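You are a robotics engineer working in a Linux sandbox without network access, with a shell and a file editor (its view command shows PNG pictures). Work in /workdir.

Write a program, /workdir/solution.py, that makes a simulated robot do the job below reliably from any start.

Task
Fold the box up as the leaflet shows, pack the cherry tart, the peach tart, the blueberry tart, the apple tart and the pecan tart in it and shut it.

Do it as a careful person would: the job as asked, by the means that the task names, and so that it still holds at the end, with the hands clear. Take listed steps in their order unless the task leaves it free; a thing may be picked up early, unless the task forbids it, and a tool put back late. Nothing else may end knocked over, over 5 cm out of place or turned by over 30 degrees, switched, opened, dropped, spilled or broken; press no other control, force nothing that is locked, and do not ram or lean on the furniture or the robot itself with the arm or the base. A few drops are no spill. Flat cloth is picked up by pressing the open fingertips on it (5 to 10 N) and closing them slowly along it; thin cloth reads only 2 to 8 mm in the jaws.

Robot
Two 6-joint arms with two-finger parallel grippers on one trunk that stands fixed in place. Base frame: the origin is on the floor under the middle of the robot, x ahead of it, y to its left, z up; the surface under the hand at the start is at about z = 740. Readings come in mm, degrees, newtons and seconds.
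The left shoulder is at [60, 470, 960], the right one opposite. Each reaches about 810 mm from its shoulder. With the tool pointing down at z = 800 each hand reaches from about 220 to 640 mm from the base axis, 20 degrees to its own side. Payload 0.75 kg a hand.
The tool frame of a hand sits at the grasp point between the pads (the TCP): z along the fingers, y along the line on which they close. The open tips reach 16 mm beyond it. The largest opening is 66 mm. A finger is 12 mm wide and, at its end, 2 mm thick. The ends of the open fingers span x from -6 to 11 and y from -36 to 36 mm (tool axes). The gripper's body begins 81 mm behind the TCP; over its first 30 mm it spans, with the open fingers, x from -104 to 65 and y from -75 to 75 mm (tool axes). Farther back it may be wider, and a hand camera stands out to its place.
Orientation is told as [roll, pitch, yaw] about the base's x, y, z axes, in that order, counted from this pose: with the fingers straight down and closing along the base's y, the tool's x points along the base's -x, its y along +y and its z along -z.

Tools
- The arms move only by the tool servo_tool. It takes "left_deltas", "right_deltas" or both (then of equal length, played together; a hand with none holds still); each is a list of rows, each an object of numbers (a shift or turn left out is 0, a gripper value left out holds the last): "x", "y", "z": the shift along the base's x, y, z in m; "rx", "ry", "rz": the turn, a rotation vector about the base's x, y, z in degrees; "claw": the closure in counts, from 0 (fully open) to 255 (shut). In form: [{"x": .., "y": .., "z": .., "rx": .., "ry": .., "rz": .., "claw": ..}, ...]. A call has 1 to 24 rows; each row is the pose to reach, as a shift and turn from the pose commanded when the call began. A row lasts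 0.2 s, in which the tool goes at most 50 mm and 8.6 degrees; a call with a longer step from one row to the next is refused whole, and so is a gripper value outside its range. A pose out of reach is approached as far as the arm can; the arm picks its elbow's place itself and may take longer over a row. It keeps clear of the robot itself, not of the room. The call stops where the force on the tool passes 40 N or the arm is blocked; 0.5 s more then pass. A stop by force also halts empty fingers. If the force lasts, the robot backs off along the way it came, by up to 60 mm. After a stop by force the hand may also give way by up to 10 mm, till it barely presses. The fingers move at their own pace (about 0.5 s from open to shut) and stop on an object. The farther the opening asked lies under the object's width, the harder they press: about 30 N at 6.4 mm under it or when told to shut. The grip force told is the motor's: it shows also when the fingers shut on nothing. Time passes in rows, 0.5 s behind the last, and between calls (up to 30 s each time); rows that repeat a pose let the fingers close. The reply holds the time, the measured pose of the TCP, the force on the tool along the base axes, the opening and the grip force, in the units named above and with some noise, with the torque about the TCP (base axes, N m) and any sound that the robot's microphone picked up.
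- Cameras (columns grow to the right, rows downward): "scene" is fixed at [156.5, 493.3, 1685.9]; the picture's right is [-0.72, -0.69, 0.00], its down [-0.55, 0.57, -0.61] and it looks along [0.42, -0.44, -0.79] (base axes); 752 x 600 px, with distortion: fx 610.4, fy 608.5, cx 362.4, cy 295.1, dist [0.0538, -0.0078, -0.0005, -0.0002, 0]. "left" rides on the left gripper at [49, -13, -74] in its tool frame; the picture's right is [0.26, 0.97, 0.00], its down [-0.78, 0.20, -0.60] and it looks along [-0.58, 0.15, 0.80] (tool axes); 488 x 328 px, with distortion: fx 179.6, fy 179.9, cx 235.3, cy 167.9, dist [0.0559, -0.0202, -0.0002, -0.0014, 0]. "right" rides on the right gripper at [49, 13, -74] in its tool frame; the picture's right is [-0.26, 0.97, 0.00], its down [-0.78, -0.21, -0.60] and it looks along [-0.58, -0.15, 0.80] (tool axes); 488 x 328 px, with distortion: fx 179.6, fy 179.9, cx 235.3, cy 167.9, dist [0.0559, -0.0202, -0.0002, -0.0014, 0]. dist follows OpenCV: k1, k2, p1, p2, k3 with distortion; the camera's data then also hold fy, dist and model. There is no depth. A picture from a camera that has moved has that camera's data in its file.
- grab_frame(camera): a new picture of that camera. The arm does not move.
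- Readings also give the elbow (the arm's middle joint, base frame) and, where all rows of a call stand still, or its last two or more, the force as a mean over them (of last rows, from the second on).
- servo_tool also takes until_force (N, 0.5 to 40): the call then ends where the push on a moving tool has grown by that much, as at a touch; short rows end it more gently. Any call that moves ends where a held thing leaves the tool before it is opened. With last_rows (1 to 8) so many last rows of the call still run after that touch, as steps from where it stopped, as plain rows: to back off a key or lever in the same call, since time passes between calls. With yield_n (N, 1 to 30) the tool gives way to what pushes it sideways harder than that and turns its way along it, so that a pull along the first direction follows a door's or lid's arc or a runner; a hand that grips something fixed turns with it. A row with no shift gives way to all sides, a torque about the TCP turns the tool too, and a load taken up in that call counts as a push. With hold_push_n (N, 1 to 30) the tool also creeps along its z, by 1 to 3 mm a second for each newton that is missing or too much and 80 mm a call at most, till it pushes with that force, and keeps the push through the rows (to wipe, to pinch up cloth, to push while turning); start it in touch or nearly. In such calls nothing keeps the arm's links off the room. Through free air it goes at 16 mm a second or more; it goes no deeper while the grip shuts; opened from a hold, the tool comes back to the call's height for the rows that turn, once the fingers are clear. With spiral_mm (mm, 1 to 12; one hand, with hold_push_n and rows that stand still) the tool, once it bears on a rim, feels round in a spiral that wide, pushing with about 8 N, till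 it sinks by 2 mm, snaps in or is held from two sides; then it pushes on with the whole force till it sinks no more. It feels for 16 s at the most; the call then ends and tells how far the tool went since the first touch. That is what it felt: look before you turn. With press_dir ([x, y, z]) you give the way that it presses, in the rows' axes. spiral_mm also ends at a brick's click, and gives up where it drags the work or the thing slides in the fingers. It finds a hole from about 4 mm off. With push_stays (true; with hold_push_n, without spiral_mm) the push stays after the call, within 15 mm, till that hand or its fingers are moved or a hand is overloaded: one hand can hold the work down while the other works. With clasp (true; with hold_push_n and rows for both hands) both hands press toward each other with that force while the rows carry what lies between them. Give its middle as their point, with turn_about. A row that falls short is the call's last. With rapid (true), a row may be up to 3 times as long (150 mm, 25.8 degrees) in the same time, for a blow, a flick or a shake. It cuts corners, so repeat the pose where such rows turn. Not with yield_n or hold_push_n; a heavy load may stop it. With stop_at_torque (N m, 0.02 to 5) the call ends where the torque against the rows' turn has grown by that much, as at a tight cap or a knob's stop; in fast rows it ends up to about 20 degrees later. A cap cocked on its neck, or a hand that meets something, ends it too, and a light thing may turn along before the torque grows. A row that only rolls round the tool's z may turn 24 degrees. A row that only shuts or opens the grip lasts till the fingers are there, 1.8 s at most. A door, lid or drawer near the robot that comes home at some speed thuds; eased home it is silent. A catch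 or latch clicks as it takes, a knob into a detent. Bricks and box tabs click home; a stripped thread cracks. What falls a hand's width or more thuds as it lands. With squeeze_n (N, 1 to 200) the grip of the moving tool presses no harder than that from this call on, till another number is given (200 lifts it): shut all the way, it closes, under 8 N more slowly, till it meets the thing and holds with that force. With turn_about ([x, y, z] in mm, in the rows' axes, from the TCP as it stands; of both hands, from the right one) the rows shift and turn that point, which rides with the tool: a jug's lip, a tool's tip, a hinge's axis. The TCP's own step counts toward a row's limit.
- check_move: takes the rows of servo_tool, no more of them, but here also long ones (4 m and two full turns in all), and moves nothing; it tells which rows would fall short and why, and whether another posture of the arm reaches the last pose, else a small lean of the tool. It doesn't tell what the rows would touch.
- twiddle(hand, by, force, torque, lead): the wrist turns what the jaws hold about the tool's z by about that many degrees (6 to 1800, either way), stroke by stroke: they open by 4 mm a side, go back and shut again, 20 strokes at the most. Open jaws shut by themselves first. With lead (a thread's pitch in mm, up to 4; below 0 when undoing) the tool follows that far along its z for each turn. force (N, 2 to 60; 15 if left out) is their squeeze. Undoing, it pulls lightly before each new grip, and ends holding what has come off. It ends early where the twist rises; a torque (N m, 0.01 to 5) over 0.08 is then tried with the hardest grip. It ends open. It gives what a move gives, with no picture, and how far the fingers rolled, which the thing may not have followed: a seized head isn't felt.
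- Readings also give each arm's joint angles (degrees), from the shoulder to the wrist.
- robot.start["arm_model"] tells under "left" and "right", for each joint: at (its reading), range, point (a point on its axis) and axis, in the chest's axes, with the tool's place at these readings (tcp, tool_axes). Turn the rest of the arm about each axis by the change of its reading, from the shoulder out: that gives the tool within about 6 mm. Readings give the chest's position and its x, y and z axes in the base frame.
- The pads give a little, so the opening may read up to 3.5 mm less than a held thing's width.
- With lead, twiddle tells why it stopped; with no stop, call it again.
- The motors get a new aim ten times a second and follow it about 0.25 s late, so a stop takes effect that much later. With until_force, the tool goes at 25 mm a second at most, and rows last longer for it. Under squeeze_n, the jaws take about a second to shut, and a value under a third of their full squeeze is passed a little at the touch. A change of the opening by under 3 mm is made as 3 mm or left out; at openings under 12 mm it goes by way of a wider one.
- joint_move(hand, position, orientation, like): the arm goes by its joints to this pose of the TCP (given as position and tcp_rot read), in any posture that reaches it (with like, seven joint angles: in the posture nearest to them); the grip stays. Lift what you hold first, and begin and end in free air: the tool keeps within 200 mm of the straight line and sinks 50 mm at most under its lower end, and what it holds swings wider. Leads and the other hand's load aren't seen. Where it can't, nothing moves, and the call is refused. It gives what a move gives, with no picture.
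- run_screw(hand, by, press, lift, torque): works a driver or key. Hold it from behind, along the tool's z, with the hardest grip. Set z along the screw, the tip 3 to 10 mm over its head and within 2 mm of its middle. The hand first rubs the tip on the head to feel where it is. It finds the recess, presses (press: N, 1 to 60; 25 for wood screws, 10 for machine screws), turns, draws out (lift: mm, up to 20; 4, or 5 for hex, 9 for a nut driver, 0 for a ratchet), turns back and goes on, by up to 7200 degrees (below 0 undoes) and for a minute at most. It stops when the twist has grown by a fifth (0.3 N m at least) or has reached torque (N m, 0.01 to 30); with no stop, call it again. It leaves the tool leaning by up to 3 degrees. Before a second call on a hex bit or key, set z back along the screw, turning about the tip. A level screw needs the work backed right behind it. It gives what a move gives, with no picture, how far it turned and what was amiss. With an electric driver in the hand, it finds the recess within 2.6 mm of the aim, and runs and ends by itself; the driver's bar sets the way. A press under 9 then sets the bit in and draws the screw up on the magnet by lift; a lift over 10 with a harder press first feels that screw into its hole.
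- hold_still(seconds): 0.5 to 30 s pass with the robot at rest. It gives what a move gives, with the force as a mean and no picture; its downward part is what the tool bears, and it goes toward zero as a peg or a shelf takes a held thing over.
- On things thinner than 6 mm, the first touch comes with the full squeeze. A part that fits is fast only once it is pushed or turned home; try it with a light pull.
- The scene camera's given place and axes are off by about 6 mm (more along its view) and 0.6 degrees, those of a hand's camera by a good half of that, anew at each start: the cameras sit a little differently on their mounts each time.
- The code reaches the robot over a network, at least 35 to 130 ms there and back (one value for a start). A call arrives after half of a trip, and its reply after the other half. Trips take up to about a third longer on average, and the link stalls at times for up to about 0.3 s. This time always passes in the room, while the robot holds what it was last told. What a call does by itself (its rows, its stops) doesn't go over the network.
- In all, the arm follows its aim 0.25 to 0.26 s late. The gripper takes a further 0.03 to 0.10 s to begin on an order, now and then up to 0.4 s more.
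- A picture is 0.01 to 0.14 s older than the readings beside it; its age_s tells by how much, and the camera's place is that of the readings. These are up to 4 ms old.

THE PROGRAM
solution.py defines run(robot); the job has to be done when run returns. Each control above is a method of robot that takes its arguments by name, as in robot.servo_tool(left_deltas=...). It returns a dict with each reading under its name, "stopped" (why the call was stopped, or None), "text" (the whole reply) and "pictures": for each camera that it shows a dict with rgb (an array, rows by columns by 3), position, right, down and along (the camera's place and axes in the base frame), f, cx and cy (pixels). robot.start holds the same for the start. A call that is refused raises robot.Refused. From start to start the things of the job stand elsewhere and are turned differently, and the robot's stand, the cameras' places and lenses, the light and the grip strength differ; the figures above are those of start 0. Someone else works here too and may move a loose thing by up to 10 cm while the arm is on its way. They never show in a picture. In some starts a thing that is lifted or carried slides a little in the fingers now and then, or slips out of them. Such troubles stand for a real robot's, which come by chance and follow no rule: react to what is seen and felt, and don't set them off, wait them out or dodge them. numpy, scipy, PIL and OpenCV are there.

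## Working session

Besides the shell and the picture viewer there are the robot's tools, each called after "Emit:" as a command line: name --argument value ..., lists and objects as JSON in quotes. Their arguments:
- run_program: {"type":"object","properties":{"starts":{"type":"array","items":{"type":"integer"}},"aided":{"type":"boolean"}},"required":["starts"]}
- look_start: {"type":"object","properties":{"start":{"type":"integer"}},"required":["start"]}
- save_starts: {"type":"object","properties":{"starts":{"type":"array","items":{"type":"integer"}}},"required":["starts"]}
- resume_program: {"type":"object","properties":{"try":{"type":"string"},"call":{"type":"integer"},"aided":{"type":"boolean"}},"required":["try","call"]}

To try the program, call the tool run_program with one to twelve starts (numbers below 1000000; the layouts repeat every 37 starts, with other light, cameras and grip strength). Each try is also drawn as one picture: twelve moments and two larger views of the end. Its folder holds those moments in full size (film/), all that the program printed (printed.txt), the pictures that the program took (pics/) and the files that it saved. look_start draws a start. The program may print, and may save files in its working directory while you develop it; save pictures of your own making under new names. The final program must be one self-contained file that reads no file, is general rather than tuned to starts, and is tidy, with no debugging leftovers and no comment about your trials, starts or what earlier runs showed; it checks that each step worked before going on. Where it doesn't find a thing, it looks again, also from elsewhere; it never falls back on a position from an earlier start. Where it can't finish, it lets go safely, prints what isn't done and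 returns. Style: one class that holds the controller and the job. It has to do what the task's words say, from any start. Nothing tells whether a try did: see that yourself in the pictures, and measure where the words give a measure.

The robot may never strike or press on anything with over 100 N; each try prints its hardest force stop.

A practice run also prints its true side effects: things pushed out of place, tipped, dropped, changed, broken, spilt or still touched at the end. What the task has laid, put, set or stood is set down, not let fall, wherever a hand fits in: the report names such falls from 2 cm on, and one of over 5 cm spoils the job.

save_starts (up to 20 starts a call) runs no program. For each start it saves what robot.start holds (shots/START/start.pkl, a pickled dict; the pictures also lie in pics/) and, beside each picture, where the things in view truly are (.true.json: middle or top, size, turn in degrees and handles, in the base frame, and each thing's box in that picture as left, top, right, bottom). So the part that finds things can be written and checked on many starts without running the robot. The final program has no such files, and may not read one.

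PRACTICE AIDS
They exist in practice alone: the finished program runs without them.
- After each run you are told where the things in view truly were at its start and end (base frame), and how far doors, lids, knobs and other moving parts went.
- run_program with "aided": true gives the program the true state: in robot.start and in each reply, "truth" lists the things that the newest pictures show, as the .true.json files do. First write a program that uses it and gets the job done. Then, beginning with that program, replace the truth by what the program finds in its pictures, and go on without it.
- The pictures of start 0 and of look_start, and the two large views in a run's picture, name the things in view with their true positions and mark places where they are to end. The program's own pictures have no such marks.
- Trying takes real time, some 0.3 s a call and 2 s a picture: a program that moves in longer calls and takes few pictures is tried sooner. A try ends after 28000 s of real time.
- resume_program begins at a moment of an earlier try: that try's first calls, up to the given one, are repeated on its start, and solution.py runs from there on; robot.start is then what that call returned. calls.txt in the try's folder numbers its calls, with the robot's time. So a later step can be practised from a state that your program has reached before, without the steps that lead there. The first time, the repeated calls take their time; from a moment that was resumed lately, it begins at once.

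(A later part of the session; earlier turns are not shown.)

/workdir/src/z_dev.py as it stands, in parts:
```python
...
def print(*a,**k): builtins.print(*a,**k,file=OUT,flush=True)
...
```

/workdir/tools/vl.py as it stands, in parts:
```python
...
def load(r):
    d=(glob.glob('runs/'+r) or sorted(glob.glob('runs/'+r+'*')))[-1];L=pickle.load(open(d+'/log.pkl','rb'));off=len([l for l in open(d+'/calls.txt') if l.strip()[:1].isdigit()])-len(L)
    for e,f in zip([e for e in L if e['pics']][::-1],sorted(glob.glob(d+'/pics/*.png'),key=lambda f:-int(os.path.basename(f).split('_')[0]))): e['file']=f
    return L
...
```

View /workdir/v/a.png

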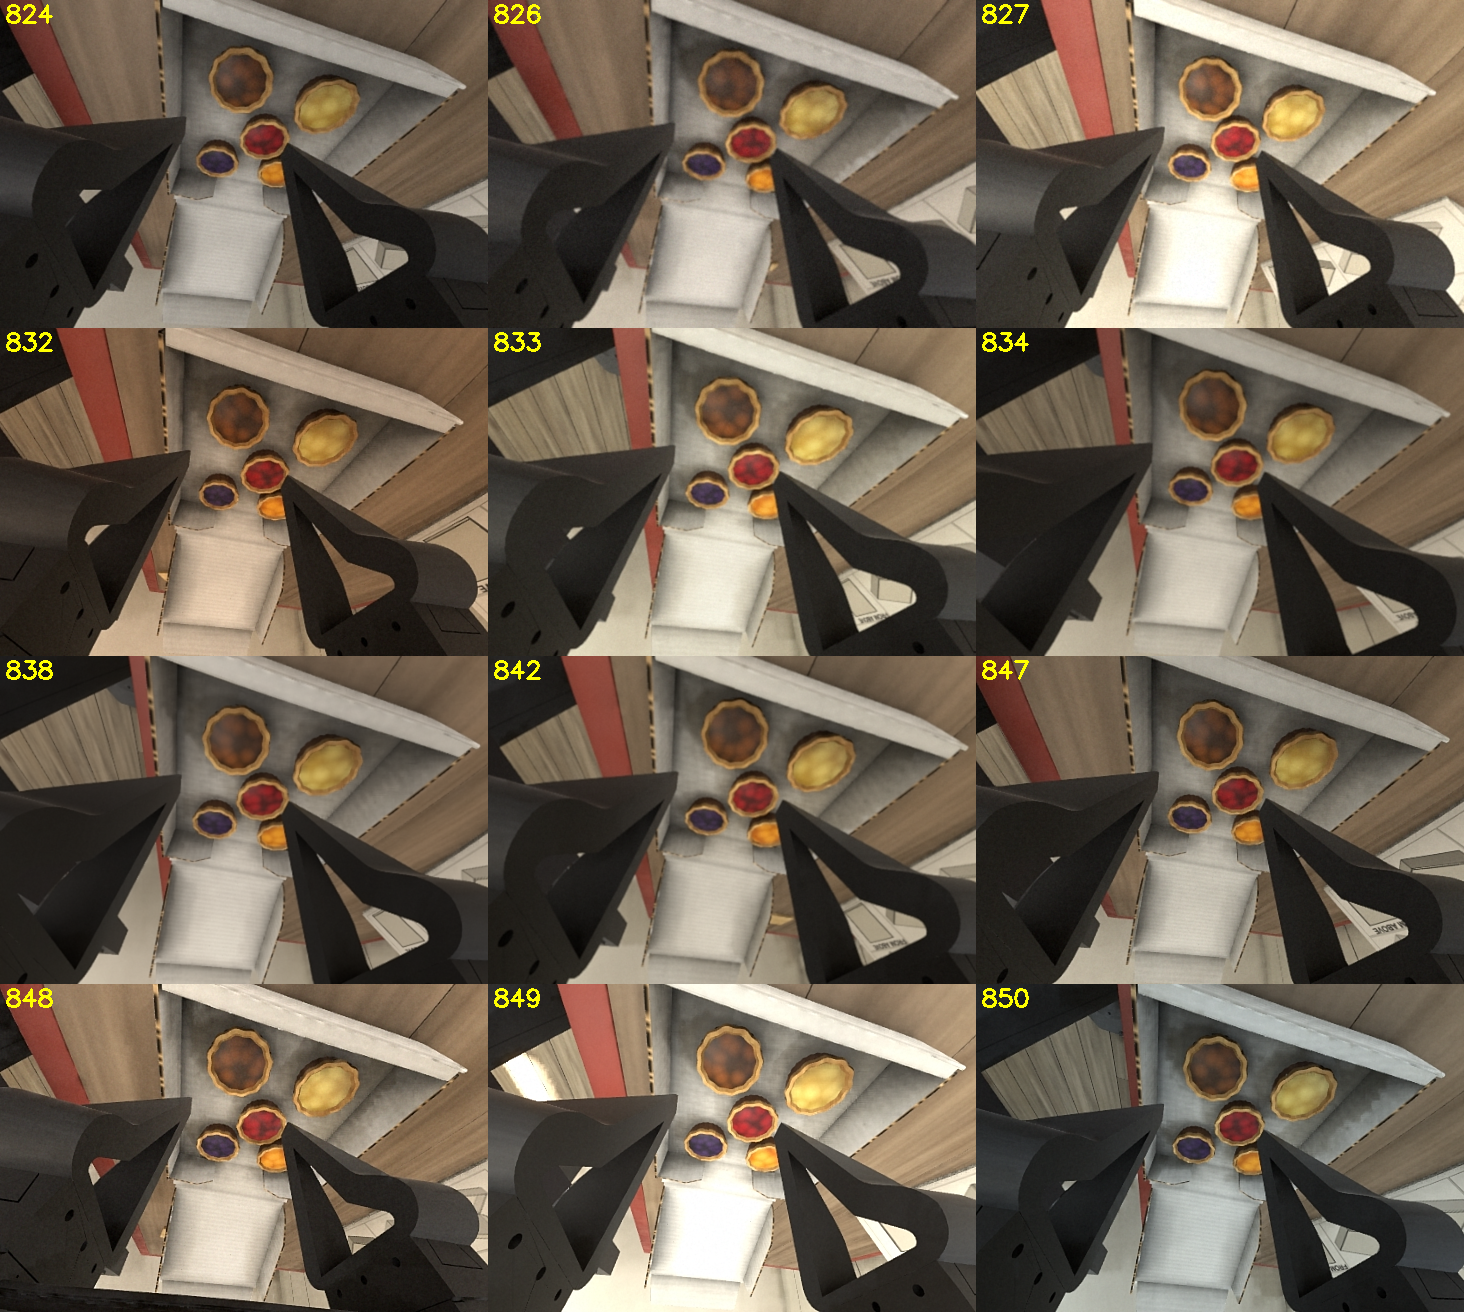

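View /workdir/v/b.png

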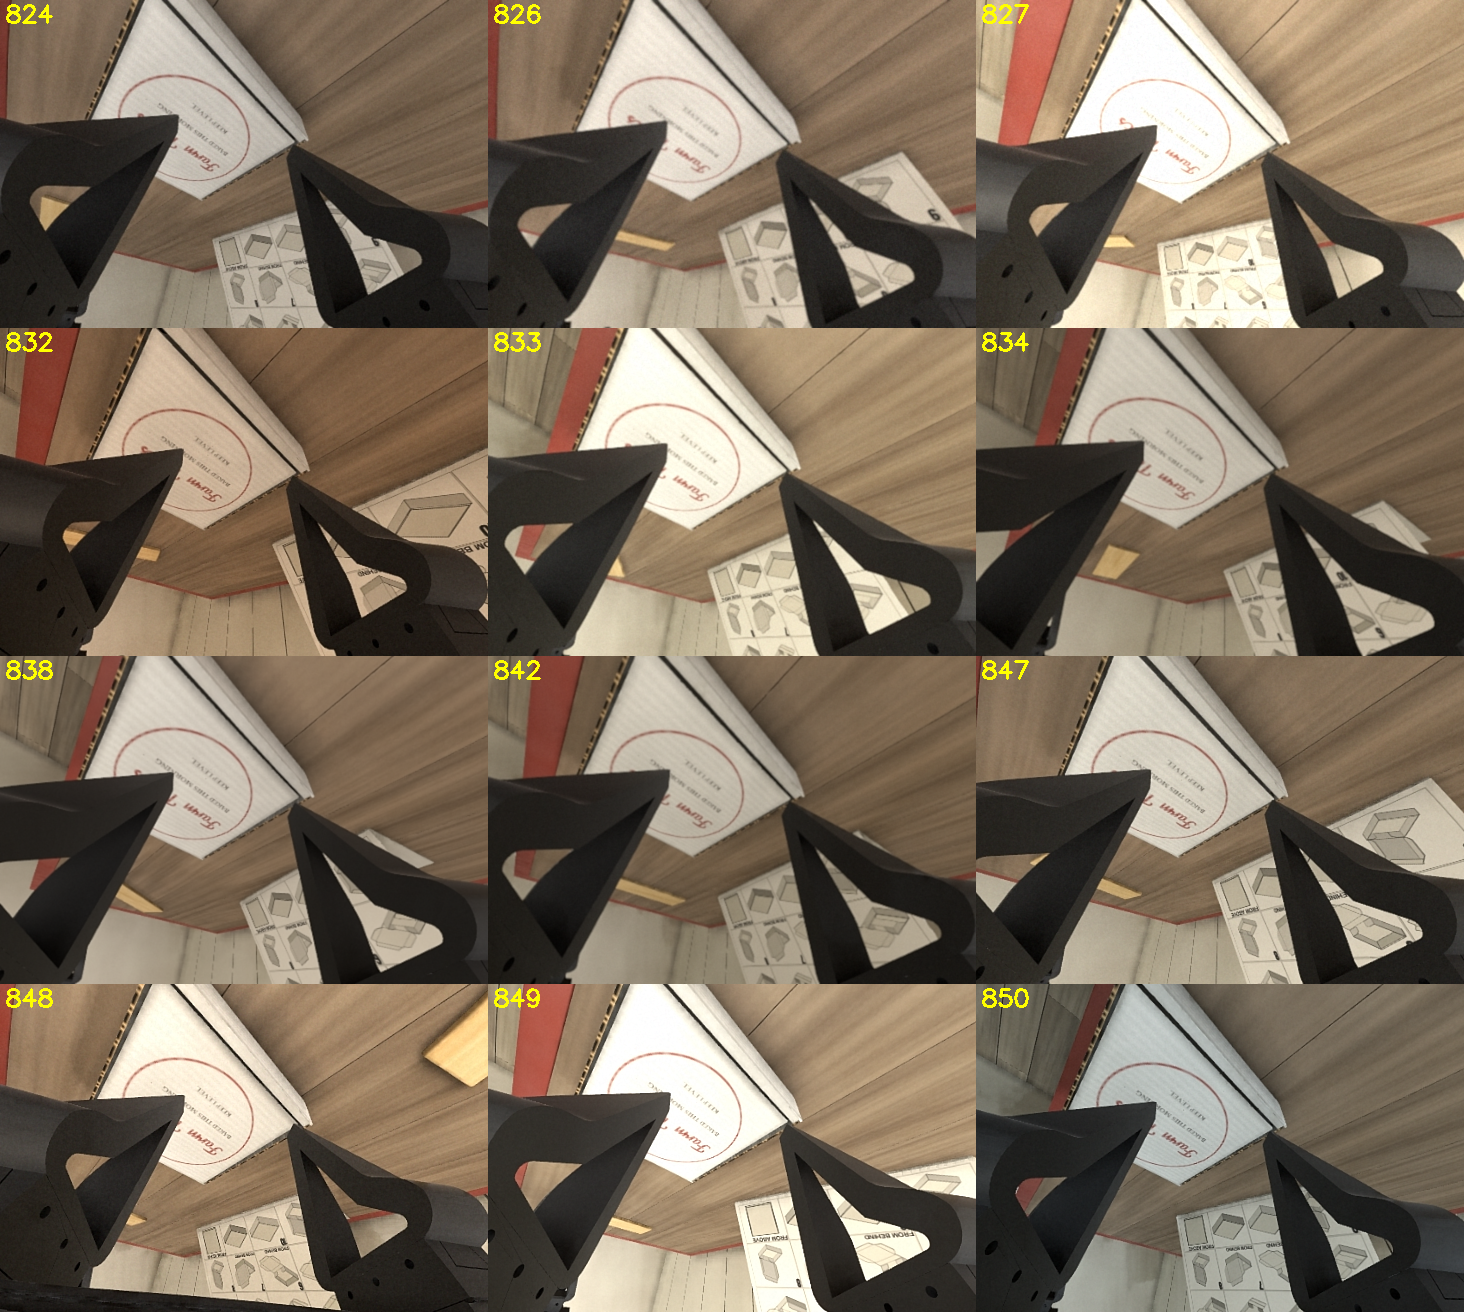

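```bash
cd /workdir && sed -n 20,215p runs/078_start827/calls.txt | awk '{printf "%s:%s:%s  ", $1,$2,substr($4,1,5)} NR%8==0{print ""}'; echo; ls runs/078_start827/pics/*.png | xargs -n1 basename | sort -n | head -70 | tr '\n' ' '; cat tools/pv.py; ls runs | grep -E "start(34|71|108|145|182|219|256|293|330|367|404|441|478|515)$"
```

```text
20:24.6:servo  21:27.6:servo  22:28.8:hold_  23:28.9:grab_  24:29.1:grab_  25:34.5:servo  26:39.6:servo  27:40.7:hold_  
28:40.8:grab_  29:41.0:grab_  30:44.5:servo  31:48.0:servo  32:49.1:hold_  33:49.2:grab_  34:49.4:grab_  35:50.3:servo  
36:53.8:servo  37:54.9:servo  38:58.3:servo  39:59.5:hold_  40:59.6:grab_  41:59.8:grab_  42:60.9:servo  43:63.7:servo  
44:64.8:servo  45:67.4:servo  46:68.6:hold_  47:68.7:grab_  48:68.9:grab_  49:69.1:grab_  50:84.0:servo  51:84.2:grab_  
52:84.3:grab_  53:86.4:servo  54:87.7:servo  55:89.3:servo  56:91.0:servo  57:91.1:grab_  58:91.3:grab_  59:93.2:servo  
60:94.4:servo  61:95.9:servo  62:99.4:servo  63:102.8:servo  64:104.3:servo  65:105.3:servo  66:106.6:servo  67:107.6:servo  
68:109.1:servo  69:111.3:servo  70:111.4:grab_  71:111.6:grab_  72:113.3:servo  73:113.4:grab_  74:113.6:grab_  75:115.5:servo  
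76:116.7:servo  77:118.2:servo  78:119.4:servo  79:121.1:servo  80:121.2:grab_  81:121.4:grab_  82:123.2:servo  83:124.5:servo  
84:125.9:servo  85:128.0:servo  86:129.2:servo  87:130.2:servo  88:131.5:servo  89:132.5:servo  90:134.0:servo  91:135.2:servo  
92:135.4:grab_  93:135.6:grab_  94:137.2:servo  95:137.3:grab_  96:137.6:grab_  97:139.4:servo  98:140.7:servo  99:142.1:servo  
100:143.4:servo  101:144.6:servo  102:144.8:grab_  103:144.9:grab_  104:146.8:servo  105:148.1:servo  106:149.5:servo  107:151.4:servo  
108:152.6:servo  109:153.7:servo  110:154.9:servo  111:156.0:servo  112:157.4:servo  113:158.7:servo  114:158.8:grab_  115:159.0:grab_  
116:160.7:servo  117:163.7:servo  118:163.9:grab_  119:164.1:grab_  120:166.2:servo  121:167.5:servo  122:168.9:servo  123:172.5:servo  
124:172.6:grab_  125:172.8:grab_  126:174.4:servo  127:175.7:servo  128:176.5:servo  129:177.4:servo  130:178.2:servo  131:179.1:servo  
132:179.9:servo  133:181.8:servo  134:183.2:servo  135:185.3:servo  136:190.3:servo  137:192.0:hold_  138:193.6:servo  139:193.8:grab_  
140:194.0:grab_  141:195.4:servo  142:198.7:servo  143:200.7:servo  144:202.6:servo  145:207.9:servo  146:210.5:hold_  147:212.2:servo  
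148:213.8:servo  149:218.3:servo  150:219.1:servo  151:221.9:servo  152:223.2:servo  153:224.4:servo  154:225.5:servo  155:225.7:grab_  
156:225.9:grab_  157:227.9:servo  158:229.0:servo  159:230.4:servo  160:231.7:servo  161:233.1:servo  162:234.2:servo  163:237.3:servo  
164:237.4:grab_  165:237.6:grab_  166:239.4:servo  167:240.9:servo  168:244.4:servo  169:247.6:servo  170:251.5:servo  171:252.9:servo  
172:253.7:joint  173:254.6:joint  174:255.8:servo  175:257.3:servo  176:258.1:servo  177:260.2:servo  178:261.7:servo  179:262.5:servo  
180:265.2:servo  181:267.5:servo  182:267.6:grab_  183:267.8:grab_  184:273.9:servo  185:274.0:grab_  186:274.2:grab_  187:276.0:servo  
188:277.3:servo  189:278.7:servo  190:281.9:servo  191:282.0:grab_  192:282.2:grab_  193:284.1:servo  194:285.3:servo  195:286.8:servo  
196:288.8:servo  197:290.1:servo  198:291.2:servo  199:292.5:servo  200:293.5:servo  201:294.9:servo  202:296.2:servo  203:296.3:grab_  
204:296.5:grab_  205:298.1:servo  206:301.7:servo  207:301.8:grab_  208:302.0:grab_  209:303.8:servo  210:305.1:servo  211:306.6:servo  
212:308.8:servo  213:308.9:grab_  214:309.1:grab_  215:310.8:servo  
000_left.png 000_right.png 000_scene.png 009_left.png 010_right.png 018_left.png 019_right.png 020_scene.png 027_left.png 028_right.png 034_left.png 035_right.png 040_left.png 041_right.png 049_left.png 050_right.png 057_left.png 058_right.png 059_scene.png 062_left.png 063_scene.png 069_right.png 070_scene.png 085_left.png 086_scene.png 088_left.png 089_scene.png 096_right.png 097_scene.png 110_left.png 111_scene.png 113_left.png 114_scene.png 120_right.png 121_scene.png 133_left.png 134_scene.png 137_right.png 138_scene.png 143_left.png 144_scene.png 160_left.png 161_scene.png 178_left.png 179_scene.png 187_left.png 188_scene.png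 207_left.png 208_scene.png 210_left.png 211_scene.png 216_right.png 217_scene.png 228_left.png 229_scene.png 232_right.png 233_scene.png 238_left.png 239_scene.png 248_left.png 249_scene.png 254_left.png 255_scene.png 261_right.png 262_scene.png 273_left.png 274_scene.png 277_right.png 278_scene.png 283_left.png "pv.py n1 n2 ... [r=run] [s=scale] [c=cols] [m=1: draw the belief after that look]"
import sys;a=sys.argv[1:];exec(open('tools/vl.py').read());kw=dict(x.split('=') for x in a if '=' in x);a=[x for x in a if '=' not in x]
if os.path.exists('v/a.png'): os.remove('v/a.png')
ims=[];L=load(kw.get('r',''))
for n in map(int,a):
    e=L[n-1];sh=shot_of(e);B=next((x for x in L[n:] if x['kind']!='pic'),e)['belief']
    if 'm' in kw: im=draw(sh,B,n)
    else:
        im=sh.rgb[:,:,::-1].astype(np.uint8)
        if sh.camera=='scene':
            o=np.clip(project(sh,B,in_base(B['box'],vec(0,60,30)))-(244,164),0,(752-488,600-328)).astype(int);im=im[o[1]:o[1]+328,o[0]:o[0]+488].copy()
        else: im=cv2.rotate(im,cv2.ROTATE_180)
        cv2.putText(im,str(n),(5,20),0,.6,(0,0,255),2)
    ims.append(im)
show(ims,int(kw.get('c',3)),float(kw.get('s',1)))
068_start293
070_start293
071_start293
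```

Emit:
save_starts --starts '[848]'

```text
shots/848: start.pkl, pics/000_scene.true.json, pics/000_right.true.json, pics/000_left.true.json
```

```bash
cd /workdir && grep -h -A8 "cooling" shots/848/pics/000_scene.true.json | tr -d ' \n' | head -c 600; echo; cat > /tmp/m2.py <<'E'
import sys, cv2, numpy as np
d=sys.argv[1]; ims=[]
for n in sys.argv[2:]:
    im=cv2.imread(f'{d}/pics/{n}.png')
    im=im[130:458,150:638].copy() if 'scene' in n else cv2.rotate(im,cv2.ROTATE_180)
    cv2.putText(im,n,(5,22),0,0.7,(0,0,255),2); ims.append(im)
while len(ims)%3: ims.append(np.zeros_like(ims[0]))
cv2.imwrite('v/a.png',np.vstack([np.hstack(ims[i:i+3]) for i in range(0,len(ims),3)]))
E
python3 /tmp/m2.py runs/078_start827 178_left 179_scene 187_left 188_scene 207_left 208_scene 248_left 254_left 255_scene
```

```text
(no output)
```

View /workdir/v/a.png

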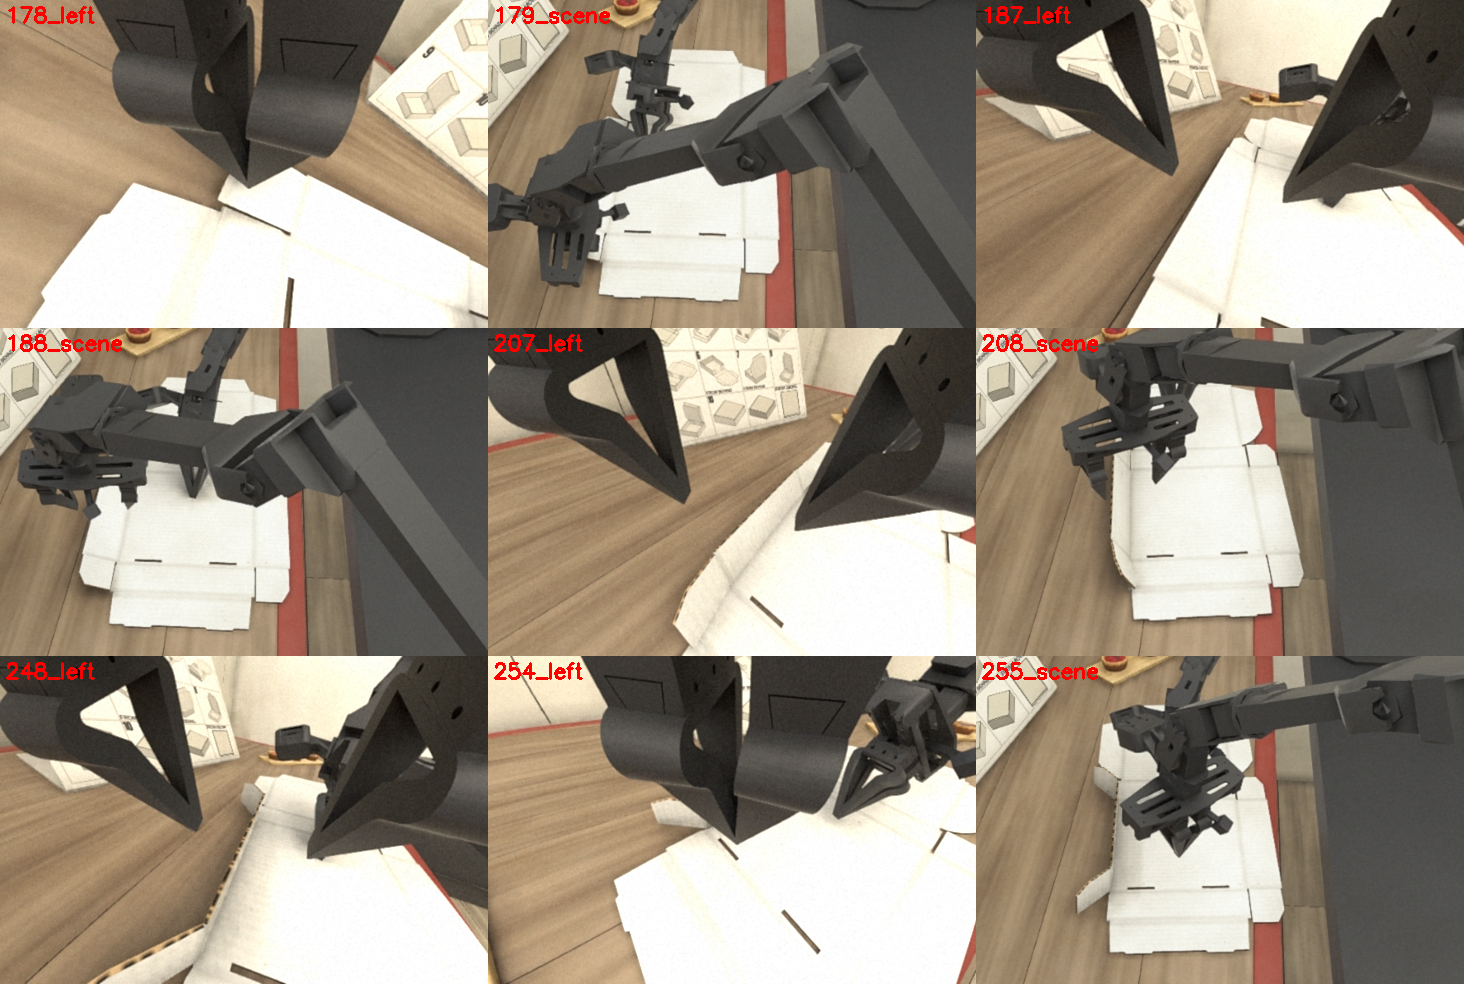

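```bash
cd /workdir && python3 - <<'E'
import json,glob
for f in glob.glob('shots/848/pics/*.true.json'):
    d=json.load(open(f)); t=d if isinstance(d,list) else d.get('things',d)
    for x in (t if isinstance(t,list) else t.items()):
        s=str(x)
        if 'board' in s or 'apple' in s or 'pecan' in s: print(f[-22:],s[:200])
print([n%37 for n in (3700,12249,45663,92506,148044,225711,328870,411128,555022,666136,777285,906529,962031)])
E
cmp solution.py old/final_v1.py && echo unchanged
```

```text
cs/000_scene.true.json {'name': 'apple tart', 'centre': [501.0, 378.0, 760.0], 'size': [52.0, 52.0, 20.0], 'yaw': -38.0, 'tilt': 0, 'foot_top_z': [750.0, 770.0], 'box': [142, 486, 184, 527]}
cs/000_scene.true.json {'name': 'pecan tart', 'centre': [540.0, 292.0, 760.0], 'size': [52.0, 52.0, 20.0], 'yaw': 2.0, 'tilt': 0, 'foot_top_z': [750.0, 770.0], 'box': [164, 420, 203, 458]}
cs/000_right.true.json {'name': 'apple tart', 'centre': [501.0, 378.0, 760.0], 'size': [52.0, 52.0, 20.0], 'yaw': -38.0, 'tilt': 0, 'foot_top_z': [750.0, 770.0]}
cs/000_right.true.json {'name': 'pecan tart', 'centre': [540.0, 292.0, 760.0], 'size': [52.0, 52.0, 20.0], 'yaw': 2.0, 'tilt': 0, 'foot_top_z': [750.0, 770.0]}
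ics/000_left.true.json {'name': 'apple tart', 'centre': [501.0, 378.0, 760.0], 'size': [52.0, 52.0, 20.0], 'yaw': -38.0, 'tilt': 0, 'foot_top_z': [750.0, 770.0], 'box': [369, 177, 385, 185]}
ics/000_left.true.json {'name': 'pecan tart', 'centre': [540.0, 292.0, 760.0], 'size': [52.0, 52.0, 20.0], 'yaw': 2.0, 'tilt': 0, 'foot_top_z': [750.0, 770.0], 'box': [319, 183, 335, 203]}
[0, 2, 5, 6, 7, 11, 14, 21, 22, 25, 26, 29, 31]
unchanged
```

Emit:
run_program --starts '[3700,12249,45663,92506,148044,225711,328870,411128,555022,666136,777285,906529]'

```text
start 3700: the program ran to its end; ended at 1209 s after 700 calls; force stops 0; side effects: none; picture: runs/080_start3700/film.png
truly, at the start (base frame, mm): box middle [431.0, 75.0, 741.0], turned -180.0 degrees; cherry tart middle [523.0, -367.0, 760.0], turned -103.0 degrees; box inside top [431.0, 74.0, 743.0], turned -180.0 degrees; peach tart middle [610.0, -392.0, 760.0], turned -63.0 degrees; blueberry tart middle [698.0, -408.0, 760.0], turned -23.0 degrees; apple tart middle [523.0, 419.0, 760.0], turned 25.0 degrees; pecan tart middle [617.0, 415.0, 760.0], turned 65.0 degrees; box front wall middle [431.0, 196.0, 741.0], turned to -0.0 degrees (shut 90.0, open 0.0); box wall top middle [431.0, 224.0, 741.0], turned to -0.0 degrees (shut 90.0, open 0.0); box right front ear middle [316.0, 198.0, 741.0], turned to -0.0 degrees (shut 90.0, open 0.0); box inner wall middle [431.0, 251.0, 741.0], turned to 0.0 degrees (shut 90.0, open 0.0); box right side middle [316.0, 75.0, 741.0], turned to 0.0 degrees (shut 90.0, open 0.0); box right lid wing middle [326.0, -164.0, 741.0], turned to 0.0 degrees (shut 90.0, open 0.0); box lid middle [432.0, -161.0, 741.0], turned to 0.0 degrees (shut 90.0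, open 0.0); box lid flap middle [432.0, -272.0, 741.0], turned to 0.0 degrees (shut 90.0, open 0.0); box left front ear middle [547.0, 198.0, 741.0], turned to -0.0 degrees (shut 90.0, open 0.0)
truly, at the end (base frame, mm): box inside top [403.0, 20.0, 743.0], turned 180.0 degrees; box wall top middle [404.0, 115.0, 790.0], turned to 87.8 degrees (shut 90.0, open 0.0); box front wall middle [404.0, 118.0, 766.0], turned to 89.4 degrees (shut 90.0, open 0.0); box inner wall middle [404.0, 111.0, 766.0], turned to 91.3 degrees (shut 90.0, open 0.0); cooling board middle [570.0, 417.0, 745.0], turned -95.0 degrees; box lid flap middle [404.0, 107.0, 767.0], turned to 86.2 degrees (shut 90.0, open 0.0); box back wall middle [402.0, -76.0, 766.0], turned to 87.5 degrees (shut 90.0, open 0.0); cooling board middle [611.0, -389.0, 745.0], turned -103.0 degrees; box lid middle [403.0, 14.0, 788.0], turned to 93.5 degrees (shut 90.0, open 0.0); box right lid wing middle [318.0, 18.0, 769.0], turned to 95.8 degrees (shut 90.0, open 0.0); box right side middle [311.0, 22.0, 766.0], turned to 89.4 degrees (shut 90.0, open 0.0); box left side middle [494.0, 21.0, 766.0], turned to 89.9 degrees (shut 90.0, open 0.0)
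truly, parts that move: box front wall turns from 90 (shut) to 0 (open) degrees: -0 at the start, -2.4 to 90.5 on the way, 89.4 at the end; box wall top turns from 90 (shut) to 0 (open) degrees: -0 at the start, -0 to 97.3 on the way, 87.8 at the end; box right front ear turns from 90 (shut) to 0 (open) degrees: -0 at the start, -44.4 to 148.1 on the way, 89.6 at the end; box inner wall turns from 90 (shut) to 0 (open) degrees: 0 at the start, 0 to 109.7 on the way, 91.3 at the end; box right side turns from 90 (shut) to 0 (open) degrees: 0 at the start, 0 to 150.4 on the way, 89.4 at the end; box right lid wing turns from 90 (shut) to 0 (open) degrees: 0 at the start, 0 to 160.8 on the way, 95.8 at the end; box lid turns from 90 (shut) to 0 (open) degrees: 0 at the start, -3.7 to 93.5 on the way, 93.5 at the end; box lid flap turns from 90 (shut) to 0 (open) degrees: 0 at the start, -6.8 to 117.5 on the way, 86.2 at the end
Trying to raise a side: a side does not stand.

start 12249: the program ran to its end; ended at 1122 s after 674 calls; force stops 0; side effects: none; picture: runs/080_start12249/film.png
truly, at the start (base frame, mm): box middle [409.0, 4.0, 741.0], turned 151.0 degrees; cherry tart middle [425.0, -386.0, 760.0], turned -78.0 degrees; box inside top [408.0, 3.0, 743.0], turned 151.0 degrees; peach tart middle [514.0, -371.0, 760.0], turned -38.0 degrees; blueberry tart middle [601.0, -348.0, 760.0], turned 2.0 degrees; apple tart middle [510.0, 373.0, 760.0], turned 26.0 degrees; pecan tart middle [604.0, 370.0, 760.0], turned 66.0 degrees; box left lid wing middle [383.0, -256.0, 741.0], turned to 0.0 degrees (shut 90.0, open 0.0); box lid middle [293.0, -201.0, 741.0], turned to 0.0 degrees (shut 90.0, open 0.0); box left back ear middle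 [450.0, -157.0, 741.0], turned to 0.0 degrees (shut 90.0, open 0.0); box back wall middle [350.0, -101.0, 741.0], turned to -0.0 degrees (shut 90.0, open 0.0); box lid flap middle [238.0, -298.0, 741.0], turned to 0.0 degrees (shut 90.0, open 0.0); box right lid wing middle [199.0, -152.0, 741.0], turned to 0.0 degrees (shut 90.0, open 0.0); box right side middle [308.0, 61.0, 741.0], turned to 0.0 degrees (shut 90.0, open 0.0); box right back ear middle [249.0, -44.0, 741.0], turned to 0.0 degrees (shut 90.0, open 0.0); box right front ear middle [369.0, 168.0, 741.0], turned to -0.0 degrees (shut 90.0, open 0.0)
truly, at the end (base frame, mm): box inside top [402.0, 19.0, 743.0], turned 180.0 degrees; cooling board middle [514.0, -368.0, 745.0], turned -78.0 degrees; box wall top middle [402.0, 114.0, 790.0], turned to 88.9 degrees (shut 90.0, open 0.0); cooling board middle [557.0, 371.0, 745.0], turned -94.0 degrees; box front wall middle [402.0, 118.0, 766.0], turned to 89.4 degrees (shut 90.0, open 0.0); box lid flap middle [402.0, 106.0, 767.0], turned to 86.2 degrees (shut 90.0, open 0.0); box back wall middle [401.0, -77.0, 766.0], turned to 87.5 degrees (shut 90.0, open 0.0); box lid middle [402.0, 14.0, 788.0], turned to 93.5 degrees (shut 90.0, open 0.0); box right lid wing middle [316.0, 17.0, 769.0], turned to 95.5 degrees (shut 90.0, open 0.0); box right side middle [310.0, 21.0, 766.0], turned to 89.3 degrees (shut 90.0, open 0.0); box left side middle [493.0, 20.0, 766.0], turned to 90.0 degrees (shut 90.0, open 0.0)
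truly, parts that move: box left lid wing turns from 90 (shut) to 0 (open) degrees: 0 at the start, 0 to 153.7 on the way, 91.8 at the end; box lid turns from 90 (shut) to 0 (open) degrees: 0 at the start, -3.3 to 93.5 on the way, 93.5 at the end; box left back ear turns from 90 (shut) to 0 (open) degrees: 0 at the start, -46.1 to 148.6 on the way, 89.4 at the end; box back wall turns from 90 (shut) to 0 (open) degrees: -0 at the start, -0.4 to 90.5 on the way, 87.5 at the end; box lid flap turns from 90 (shut) to 0 (open) degrees: 0 at the start, -3.1 to 117.8 on the way, 86.2 at the end; box right lid wing turns from 90 (shut) to 0 (open) degrees: 0 at the start, 0 to 160.3 on the way, 95.5 at the end; box right side turns from 90 (shut) to 0 (open) degrees: 0 at the start, 0 to 148.6 on the way, 89.3 at the end; box right back ear turns from 90 (shut) to 0 (open) degrees: 0 at the start, -36.3 to 148.6 on the way, 89.4 at the end

start 45663: the program ran to its end; ended at 1115 s after 644 calls; force stops 0; side effects: none; picture: runs/080_start45663/film.png
truly, at the start (base frame, mm): box middle [420.0, 98.0, 741.0], turned -176.0 degrees; cherry tart middle [381.0, -425.0, 760.0], turned -59.0 degrees; box inside top [420.0, 96.0, 743.0], turned -176.0 degrees; peach tart middle [460.0, -383.0, 760.0], turned -19.0 degrees; blueberry tart middle [535.0, -332.0, 760.0], turned 21.0 degrees; apple tart middle [389.0, 559.0, 760.0], turned -156.0 degrees; pecan tart middle [295.0, 564.0, 760.0], turned -116.0 degrees; box right lid wing middle [330.0, -148.0, 741.0], turned to 0.0 degrees (shut 90.0, open 0.0); box right back ear middle [313.0, -29.0, 741.0], turned to 0.0 degrees (shut 90.0, open 0.0); box front wall middle [413.0, 219.0, 741.0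], turned to -0.0 degrees (shut 90.0, open 0.0); box wall top middle [411.0, 246.0, 741.0], turned to -0.0 degrees (shut 90.0, open 0.0); box right front ear middle [297.0, 213.0, 741.0], turned to -0.0 degrees (shut 90.0, open 0.0); box lid middle [435.0, -138.0, 741.0], turned to 0.0 degrees (shut 90.0, open 0.0); box inner wall middle [409.0, 273.0, 741.0], turned to 0.0 degrees (shut 90.0, open 0.0); box back wall middle [428.0, -22.0, 741.0], turned to -0.0 degrees (shut 90.0, open 0.0); box right side middle [305.0, 91.0, 741.0], turned to 0.0 degrees (shut 90.0, open 0.0)
truly, at the end (base frame, mm): cooling board middle [458.0, -380.0, 745.0], turned -59.0 degrees; box wall top middle [396.0, 140.0, 790.0], turned to 86.1 degrees (shut 90.0, open 0.0); box front wall middle [396.0, 143.0, 766.0], turned to 89.4 degrees (shut 90.0, open 0.0); box inner wall middle [396.0, 136.0, 766.0], turned to 93.0 degrees (shut 90.0, open 0.0); box lid flap middle [396.0, 132.0, 766.0], turned to 86.1 degrees (shut 90.0, open 0.0); cooling board middle [342.0, 561.0, 745.0], turned 84.0 degrees; box lid middle [396.0, 39.0, 788.0], turned to 93.7 degrees (shut 90.0, open 0.0); box back wall middle [395.0, -51.0, 766.0], turned to 87.5 degrees (shut 90.0, open 0.0); box right lid wing middle [310.0, 42.0, 769.0], turned to 95.1 degrees (shut 90.0, open 0.0); box right side middle [304.0, 47.0, 766.0], turned to 90.1 degrees (shut 90.0, open 0.0); box left side middle [487.0, 46.0, 766.0], turned to 90.1 degrees (shut 90.0, open 0.0)
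truly, parts that move: box right lid wing turns from 90 (shut) to 0 (open) degrees: 0 at the start, 0 to 159.6 on the way, 95.1 at the end; box right back ear turns from 90 (shut) to 0 (open) degrees: 0 at the start, -35.3 to 147 on the way, 89.4 at the end; box front wall turns from 90 (shut) to 0 (open) degrees: -0 at the start, -1.7 to 90.6 on the way, 89.4 at the end; box wall top turns from 90 (shut) to 0 (open) degrees: -0 at the start, -0 to 97.5 on the way, 86.1 at the end; box right front ear turns from 90 (shut) to 0 (open) degrees: -0 at the start, -36.4 to 146.5 on the way, 89.6 at the end; box lid turns from 90 (shut) to 0 (open) degrees: 0 at the start, -4.7 to 93.7 on the way, 93.7 at the end; box inner wall turns from 90 (shut) to 0 (open) degrees: 0 at the start, 0 to 110.7 on the way, 93 at the end; box back wall turns from 90 (shut) to 0 (open) degrees: -0 at the start, -0.4 to 90.5 on the way, 87.5 at the end

start 92506: the program ran to its end; ended at 1143 s after 672 calls; force stops 0; side effects: none; picture: runs/080_start92506/film.png
truly, at the start (base frame, mm): box middle [375.0, 143.0, 741.0], turned -155.0 degrees; cherry tart middle [622.0, -453.0, 760.0], turned 60.0 degrees; box inside top [376.0, 141.0, 743.0], turned -155.0 degrees; peach tart middle [547.0, -403.0, 760.0], turned 100.0 degrees; blueberry tart middle [467.0, -361.0, 760.0], turned 140.0 degrees; apple tart middle [392.0, 497.0, 760.0], turned 37.0 degrees; pecan tart middle [485.0, 512.0, 760.0], turned 77.0 degrees; box front wall middle [324.0, 252.0, 741.0], turned to -0.0 degrees (shut 90.0, open 0.0); box left side middle [480.0, 192.0, 741.0], turned to 0.0 degrees (shut 90.0, open 0.0); box wall top middle [313.0, 277.0, 741.0], turned to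 -0.0 degrees (shut 90.0, open 0.0); box right side middle [270.0, 94.0, 741.0], turned to 0.0 degrees (shut 90.0, open 0.0); box left front ear middle [428.0, 303.0, 741.0], turned to -0.0 degrees (shut 90.0, open 0.0); box inner wall middle [301.0, 302.0, 741.0], turned to 0.0 degrees (shut 90.0, open 0.0); box back wall middle [426.0, 33.0, 741.0], turned to -0.0 degrees (shut 90.0, open 0.0); box right front ear middle [219.0, 205.0, 741.0], turned to -0.0 degrees (shut 90.0, open 0.0); box right lid wing middle [380.0, -119.0, 741.0], turned to 0.0 degrees (shut 90.0, open 0.0)
truly, at the end (base frame, mm): box middle [399.0, 23.0, 741.0], turned -179.0 degrees; box inside top [399.0, 21.0, 743.0], turned -179.0 degrees; box wall top middle [398.0, 117.0, 789.0], turned to 91.6 degrees (shut 90.0, open 0.0); cooling board middle [439.0, 505.0, 745.0], turned -83.0 degrees; cooling board middle [546.0, -406.0, 745.0], turned 60.0 degrees; box front wall middle [398.0, 120.0, 766.0], turned to 89.4 degrees (shut 90.0, open 0.0); box inner wall middle [398.0, 113.0, 766.0], turned to 87.6 degrees (shut 90.0, open 0.0); box lid flap middle [398.0, 108.0, 766.0], turned to 85.9 degrees (shut 90.0, open 0.0); box back wall middle [400.0, -74.0, 766.0], turned to 87.5 degrees (shut 90.0, open 0.0); box lid middle [399.0, 16.0, 787.0], turned to 93.8 degrees (shut 90.0, open 0.0); box right side middle [307.0, 22.0, 766.0], turned to 89.4 degrees (shut 90.0, open 0.0); box right lid wing middle [314.0, 18.0, 769.0], turned to 96.3 degrees (shut 90.0, open 0.0); box left side middle [490.0, 24.0, 766.0], turned to 89.9 degrees (shut 90.0, open 0.0)
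truly, parts that move: box front wall turns from 90 (shut) to 0 (open) degrees: -0 at the start, -2.8 to 90.5 on the way, 89.4 at the end; box left side turns from 90 (shut) to 0 (open) degrees: 0 at the start, 0 to 159.3 on the way, 89.9 at the end; box wall top turns from 90 (shut) to 0 (open) degrees: -0 at the start, -0 to 97.5 on the way, 91.6 at the end; box right side turns from 90 (shut) to 0 (open) degrees: 0 at the start, 0 to 152.4 on the way, 89.4 at the end; box left front ear turns from 90 (shut) to 0 (open) degrees: -0 at the start, -73.7 to 154.6 on the way, 89.6 at the end; box inner wall turns from 90 (shut) to 0 (open) degrees: 0 at the start, 0 to 109.9 on the way, 87.6 at the end; box back wall turns from 90 (shut) to 0 (open) degrees: -0 at the start, -0.1 to 90.5 on the way, 87.5 at the end; box right front ear turns from 90 (shut) to 0 (open) degrees: -0 at the start, -51.4 to 147.8 on the way, 89.6 at the end

start 148044: the program ran to its end; ended at 1069 s after 648 calls; force stops 0; side effects: none; picture: runs/080_start148044/film.png
truly, at the start (base frame, mm): box middle [464.0, -21.0, 741.0], turned -175.0 degrees; cherry tart middle [274.0, -467.0, 760.0], turned -120.0 degrees; box inside top [464.0, -23.0, 743.0], turned -175.0 degrees; peach tart middle [350.0, -516.0, 760.0], turned -80.0 degrees; blueberry tart middle [430.0, -558.0, 760.0], turned -40.0 degrees; apple tart middle [498.0, 373.0, 760.0], turned -79.0 degrees; pecan tart middle [471.0, 283.0, 760.0], turned -39.0 degrees; box right side middle [348.0, -31.0, 741.0], turned to 0.0 degrees (shut 90.0, open 0.0); box right front ear middle [338.0, 91.0, 741.0], turned to -0.0 degrees (shut 90.0, open 0.0); box front wall middle [453.0, 99.0, 741.0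], turned to -0.0 degrees (shut 90.0, open 0.0); box wall top middle [451.0, 126.0, 741.0], turned to -0.0 degrees (shut 90.0, open 0.0); box right back ear middle [359.0, -151.0, 741.0], turned to 0.0 degrees (shut 90.0, open 0.0); box inner wall middle [448.0, 153.0, 741.0], turned to 0.0 degrees (shut 90.0, open 0.0); box back wall middle [474.0, -142.0, 741.0], turned to -0.0 degrees (shut 90.0, open 0.0); box right lid wing middle [379.0, -269.0, 741.0], turned to 0.0 degrees (shut 90.0, open 0.0); box lid middle [484.0, -257.0, 741.0], turned to 0.0 degrees (shut 90.0, open 0.0)
truly, at the end (base frame, mm): box inside top [402.0, 12.0, 743.0], turned -179.0 degrees; cooling board middle [485.0, 328.0, 745.0], turned 161.0 degrees; box wall top middle [401.0, 108.0, 790.0], turned to 85.1 degrees (shut 90.0, open 0.0); cooling board middle [351.0, -514.0, 745.0], turned -120.0 degrees; box front wall middle [401.0, 111.0, 766.0], turned to 89.4 degrees (shut 90.0, open 0.0); box inner wall middle [401.0, 104.0, 766.0], turned to 94.0 degrees (shut 90.0, open 0.0); box lid flap middle [401.0, 99.0, 767.0], turned to 86.3 degrees (shut 90.0, open 0.0); box back wall middle [403.0, -84.0, 766.0], turned to 87.4 degrees (shut 90.0, open 0.0); box lid middle [402.0, 7.0, 788.0], turned to 93.3 degrees (shut 90.0, open 0.0); box right side middle [310.0, 13.0, 766.0], turned to 89.6 degrees (shut 90.0, open 0.0); box right lid wing middle [316.0, 9.0, 769.0], turned to 92.1 degrees (shut 90.0, open 0.0); box left lid wing middle [489.0, 11.0, 769.0], turned to 90.0 degrees (shut 90.0, open 0.0); box left side middle [493.0, 15.0, 766.0], turned to 90.1 degrees (shut 90.0, open 0.0)
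truly, parts that move: box right side turns from 90 (shut) to 0 (open) degrees: 0 at the start, 0 to 149.9 on the way, 89.6 at the end; box right front ear turns from 90 (shut) to 0 (open) degrees: -0 at the start, -42.4 to 147.7 on the way, 89.6 at the end; box front wall turns from 90 (shut) to 0 (open) degrees: -0 at the start, -3 to 90.5 on the way, 89.4 at the end; box wall top turns from 90 (shut) to 0 (open) degrees: -0 at the start, -0 to 97.5 on the way, 85.1 at the end; box right back ear turns from 90 (shut) to 0 (open) degrees: 0 at the start, -41.7 to 149.3 on the way, 89.4 at the end; box inner wall turns from 90 (shut) to 0 (open) degrees: 0 at the start, 0 to 109.8 on the way, 94 at the end; box back wall turns from 90 (shut) to 0 (open) degrees: -0 at the start, -0.2 to 90.5 on the way, 87.4 at the end; box right lid wing turns from 90 (shut) to 0 (open) degrees: 0 at the start, 0 to 170.6 on the way, 92.1 at the end

start 225711: the program ran to its end; ended at 1178 s after 663 calls; force stops 0; side effects: none; picture: runs/080_start225711/film.png
truly, at the start (base frame, mm): box middle [415.0, 126.0, 741.0], turned 176.0 degrees; cherry tart middle [499.0, -315.0, 760.0], turned 148.0 degrees; box inside top [415.0, 124.0, 743.0], turned 176.0 degrees; peach tart middle [447.0, -389.0, 760.0], turned -172.0 degrees; blueberry tart middle [403.0, -467.0, 760.0], turned -132.0 degrees; apple tart middle [424.0, 452.0, 760.0], turned 61.0 degrees; pecan tart middle [503.0, 504.0, 760.0], turned 101.0 degrees; box front wall middle [423.0, 247.0, 741.0], turned to -0.0 degrees (shut 90.0, open 0.0); box wall top middle [425.0, 274.0, 741.0], turned to -0.0 degrees (shut 90.0, open 0.0); box right front ear middle [308.0, 256.0, 741.0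], turned to -0.0 degrees (shut 90.0, open 0.0); box inner wall middle [427.0, 301.0, 741.0], turned to 0.0 degrees (shut 90.0, open 0.0); box right side middle [299.0, 134.0, 741.0], turned to 0.0 degrees (shut 90.0, open 0.0); box left front ear middle [539.0, 240.0, 741.0], turned to -0.0 degrees (shut 90.0, open 0.0); box left side middle [530.0, 118.0, 741.0], turned to 0.0 degrees (shut 90.0, open 0.0); box back wall middle [406.0, 6.0, 741.0], turned to -0.0 degrees (shut 90.0, open 0.0); box right lid wing middle [292.0, -105.0, 741.0], turned to 0.0 degrees (shut 90.0, open 0.0)
truly, at the end (base frame, mm): box wall top middle [402.0, 172.0, 790.0], turned to 87.7 degrees (shut 90.0, open 0.0); cooling board middle [449.0, -390.0, 745.0], turned 148.0 degrees; box front wall middle [402.0, 176.0, 766.0], turned to 89.4 degrees (shut 90.0, open 0.0); box inner wall middle [402.0, 168.0, 766.0], turned to 91.5 degrees (shut 90.0, open 0.0); box lid flap middle [402.0, 164.0, 768.0], turned to 86.4 degrees (shut 90.0, open 0.0); cooling board middle [463.0, 478.0, 745.0], turned -59.0 degrees; box lid middle [402.0, 72.0, 788.0], turned to 93.2 degrees (shut 90.0, open 0.0); box right lid wing middle [317.0, 74.0, 770.0], turned to 95.4 degrees (shut 90.0, open 0.0); box right side middle [310.0, 78.0, 766.0], turned to 89.3 degrees (shut 90.0, open 0.0); box left side middle [494.0, 79.0, 766.0], turned to 90.1 degrees (shut 90.0, open 0.0); box back wall middle [402.0, -19.0, 766.0], turned to 87.4 degrees (shut 90.0, open 0.0)
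truly, parts that move: box front wall turns from 90 (shut) to 0 (open) degrees: -0 at the start, -2.4 to 90.5 on the way, 89.4 at the end; box wall top turns from 90 (shut) to 0 (open) degrees: -0 at the start, -0 to 97.6 on the way, 87.7 at the end; box right front ear turns from 90 (shut) to 0 (open) degrees: -0 at the start, -39.8 to 146.2 on the way, 89.6 at the end; box inner wall turns from 90 (shut) to 0 (open) degrees: 0 at the start, 0 to 109.7 on the way, 91.5 at the end; box right side turns from 90 (shut) to 0 (open) degrees: 0 at the start, 0 to 149.2 on the way, 89.3 at the end; box left front ear turns from 90 (shut) to 0 (open) degrees: -0 at the start, -58.6 to 149.8 on the way, 89.6 at the end; box left side turns from 90 (shut) to 0 (open) degrees: 0 at the start, 0 to 154.7 on the way, 90.1 at the end; box back wall turns from 90 (shut) to 0 (open) degrees: -0 at the start, -0.4 to 90.5 on the way, 87.4 at the end

start 328870: the program ran to its end; ended at 1081 s after 633 calls; force stops 0; side effects: none; picture: runs/080_start328870/film.png
truly, at the start (base frame, mm): box middle [428.0, 88.0, 741.0], turned 176.0 degrees; box inside top [428.0, 86.0, 743.0], turned 176.0 degrees; peach tart middle [621.0, -419.0, 760.0], turned 43.0 degrees; blueberry tart middle [612.0, -329.0, 760.0], turned 83.0 degrees; apple tart middle [390.0, 518.0, 760.0], turned -90.0 degrees; pecan tart middle [347.0, 434.0, 760.0], turned -50.0 degrees; box lid middle [411.0, -148.0, 741.0], turned to 0.0 degrees (shut 90.0, open 0.0); box right lid wing middle [305.0, -143.0, 741.0], turned to 0.0 degrees (shut 90.0, open 0.0); box back wall middle [419.0, -32.0, 741.0], turned to -0.0 degrees (shut 90.0, open 0.0); box lid flap middle [403.0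, -258.0, 741.0], turned to 0.0 degrees (shut 90.0, open 0.0); box left lid wing middle [516.0, -159.0, 741.0], turned to 0.0 degrees (shut 90.0, open 0.0); box right back ear middle [304.0, -23.0, 741.0], turned to 0.0 degrees (shut 90.0, open 0.0); box right side middle [313.0, 97.0, 741.0], turned to 0.0 degrees (shut 90.0, open 0.0); box left back ear middle [535.0, -40.0, 741.0], turned to 0.0 degrees (shut 90.0, open 0.0); box right front ear middle [322.0, 219.0, 741.0], turned to -0.0 degrees (shut 90.0, open 0.0); box front wall middle [437.0, 208.0, 741.0], turned to -0.0 degrees (shut 90.0, open 0.0)
truly, at the end (base frame, mm): box inside top [403.0, 17.0, 743.0], turned 180.0 degrees; cooling board middle [368.0, 476.0, 745.0], turned 150.0 degrees; box wall top middle [403.0, 112.0, 789.0], turned to 91.2 degrees (shut 90.0, open 0.0); box front wall middle [403.0, 115.0, 766.0], turned to 89.4 degrees (shut 90.0, open 0.0); box inner wall middle [403.0, 108.0, 766.0], turned to 88.0 degrees (shut 90.0, open 0.0); box lid flap middle [403.0, 104.0, 766.0], turned to 86.0 degrees (shut 90.0, open 0.0); box back wall middle [403.0, -79.0, 766.0], turned to 87.5 degrees (shut 90.0, open 0.0); cooling board middle [618.0, -419.0, 745.0], turned 3.0 degrees; box lid middle [403.0, 12.0, 788.0], turned to 93.7 degrees (shut 90.0, open 0.0); leaflet middle [714.0, 178.0, 873.0], turned -85.0 degrees; box right side middle [311.0, 19.0, 766.0], turned to 89.6 degrees (shut 90.0, open 0.0); box right lid wing middle [318.0, 14.0, 769.0], turned to 95.3 degrees (shut 90.0, open 0.0); box left side middle [495.0, 18.0, 766.0], turned to 89.9 degrees (shut 90.0, open 0.0)
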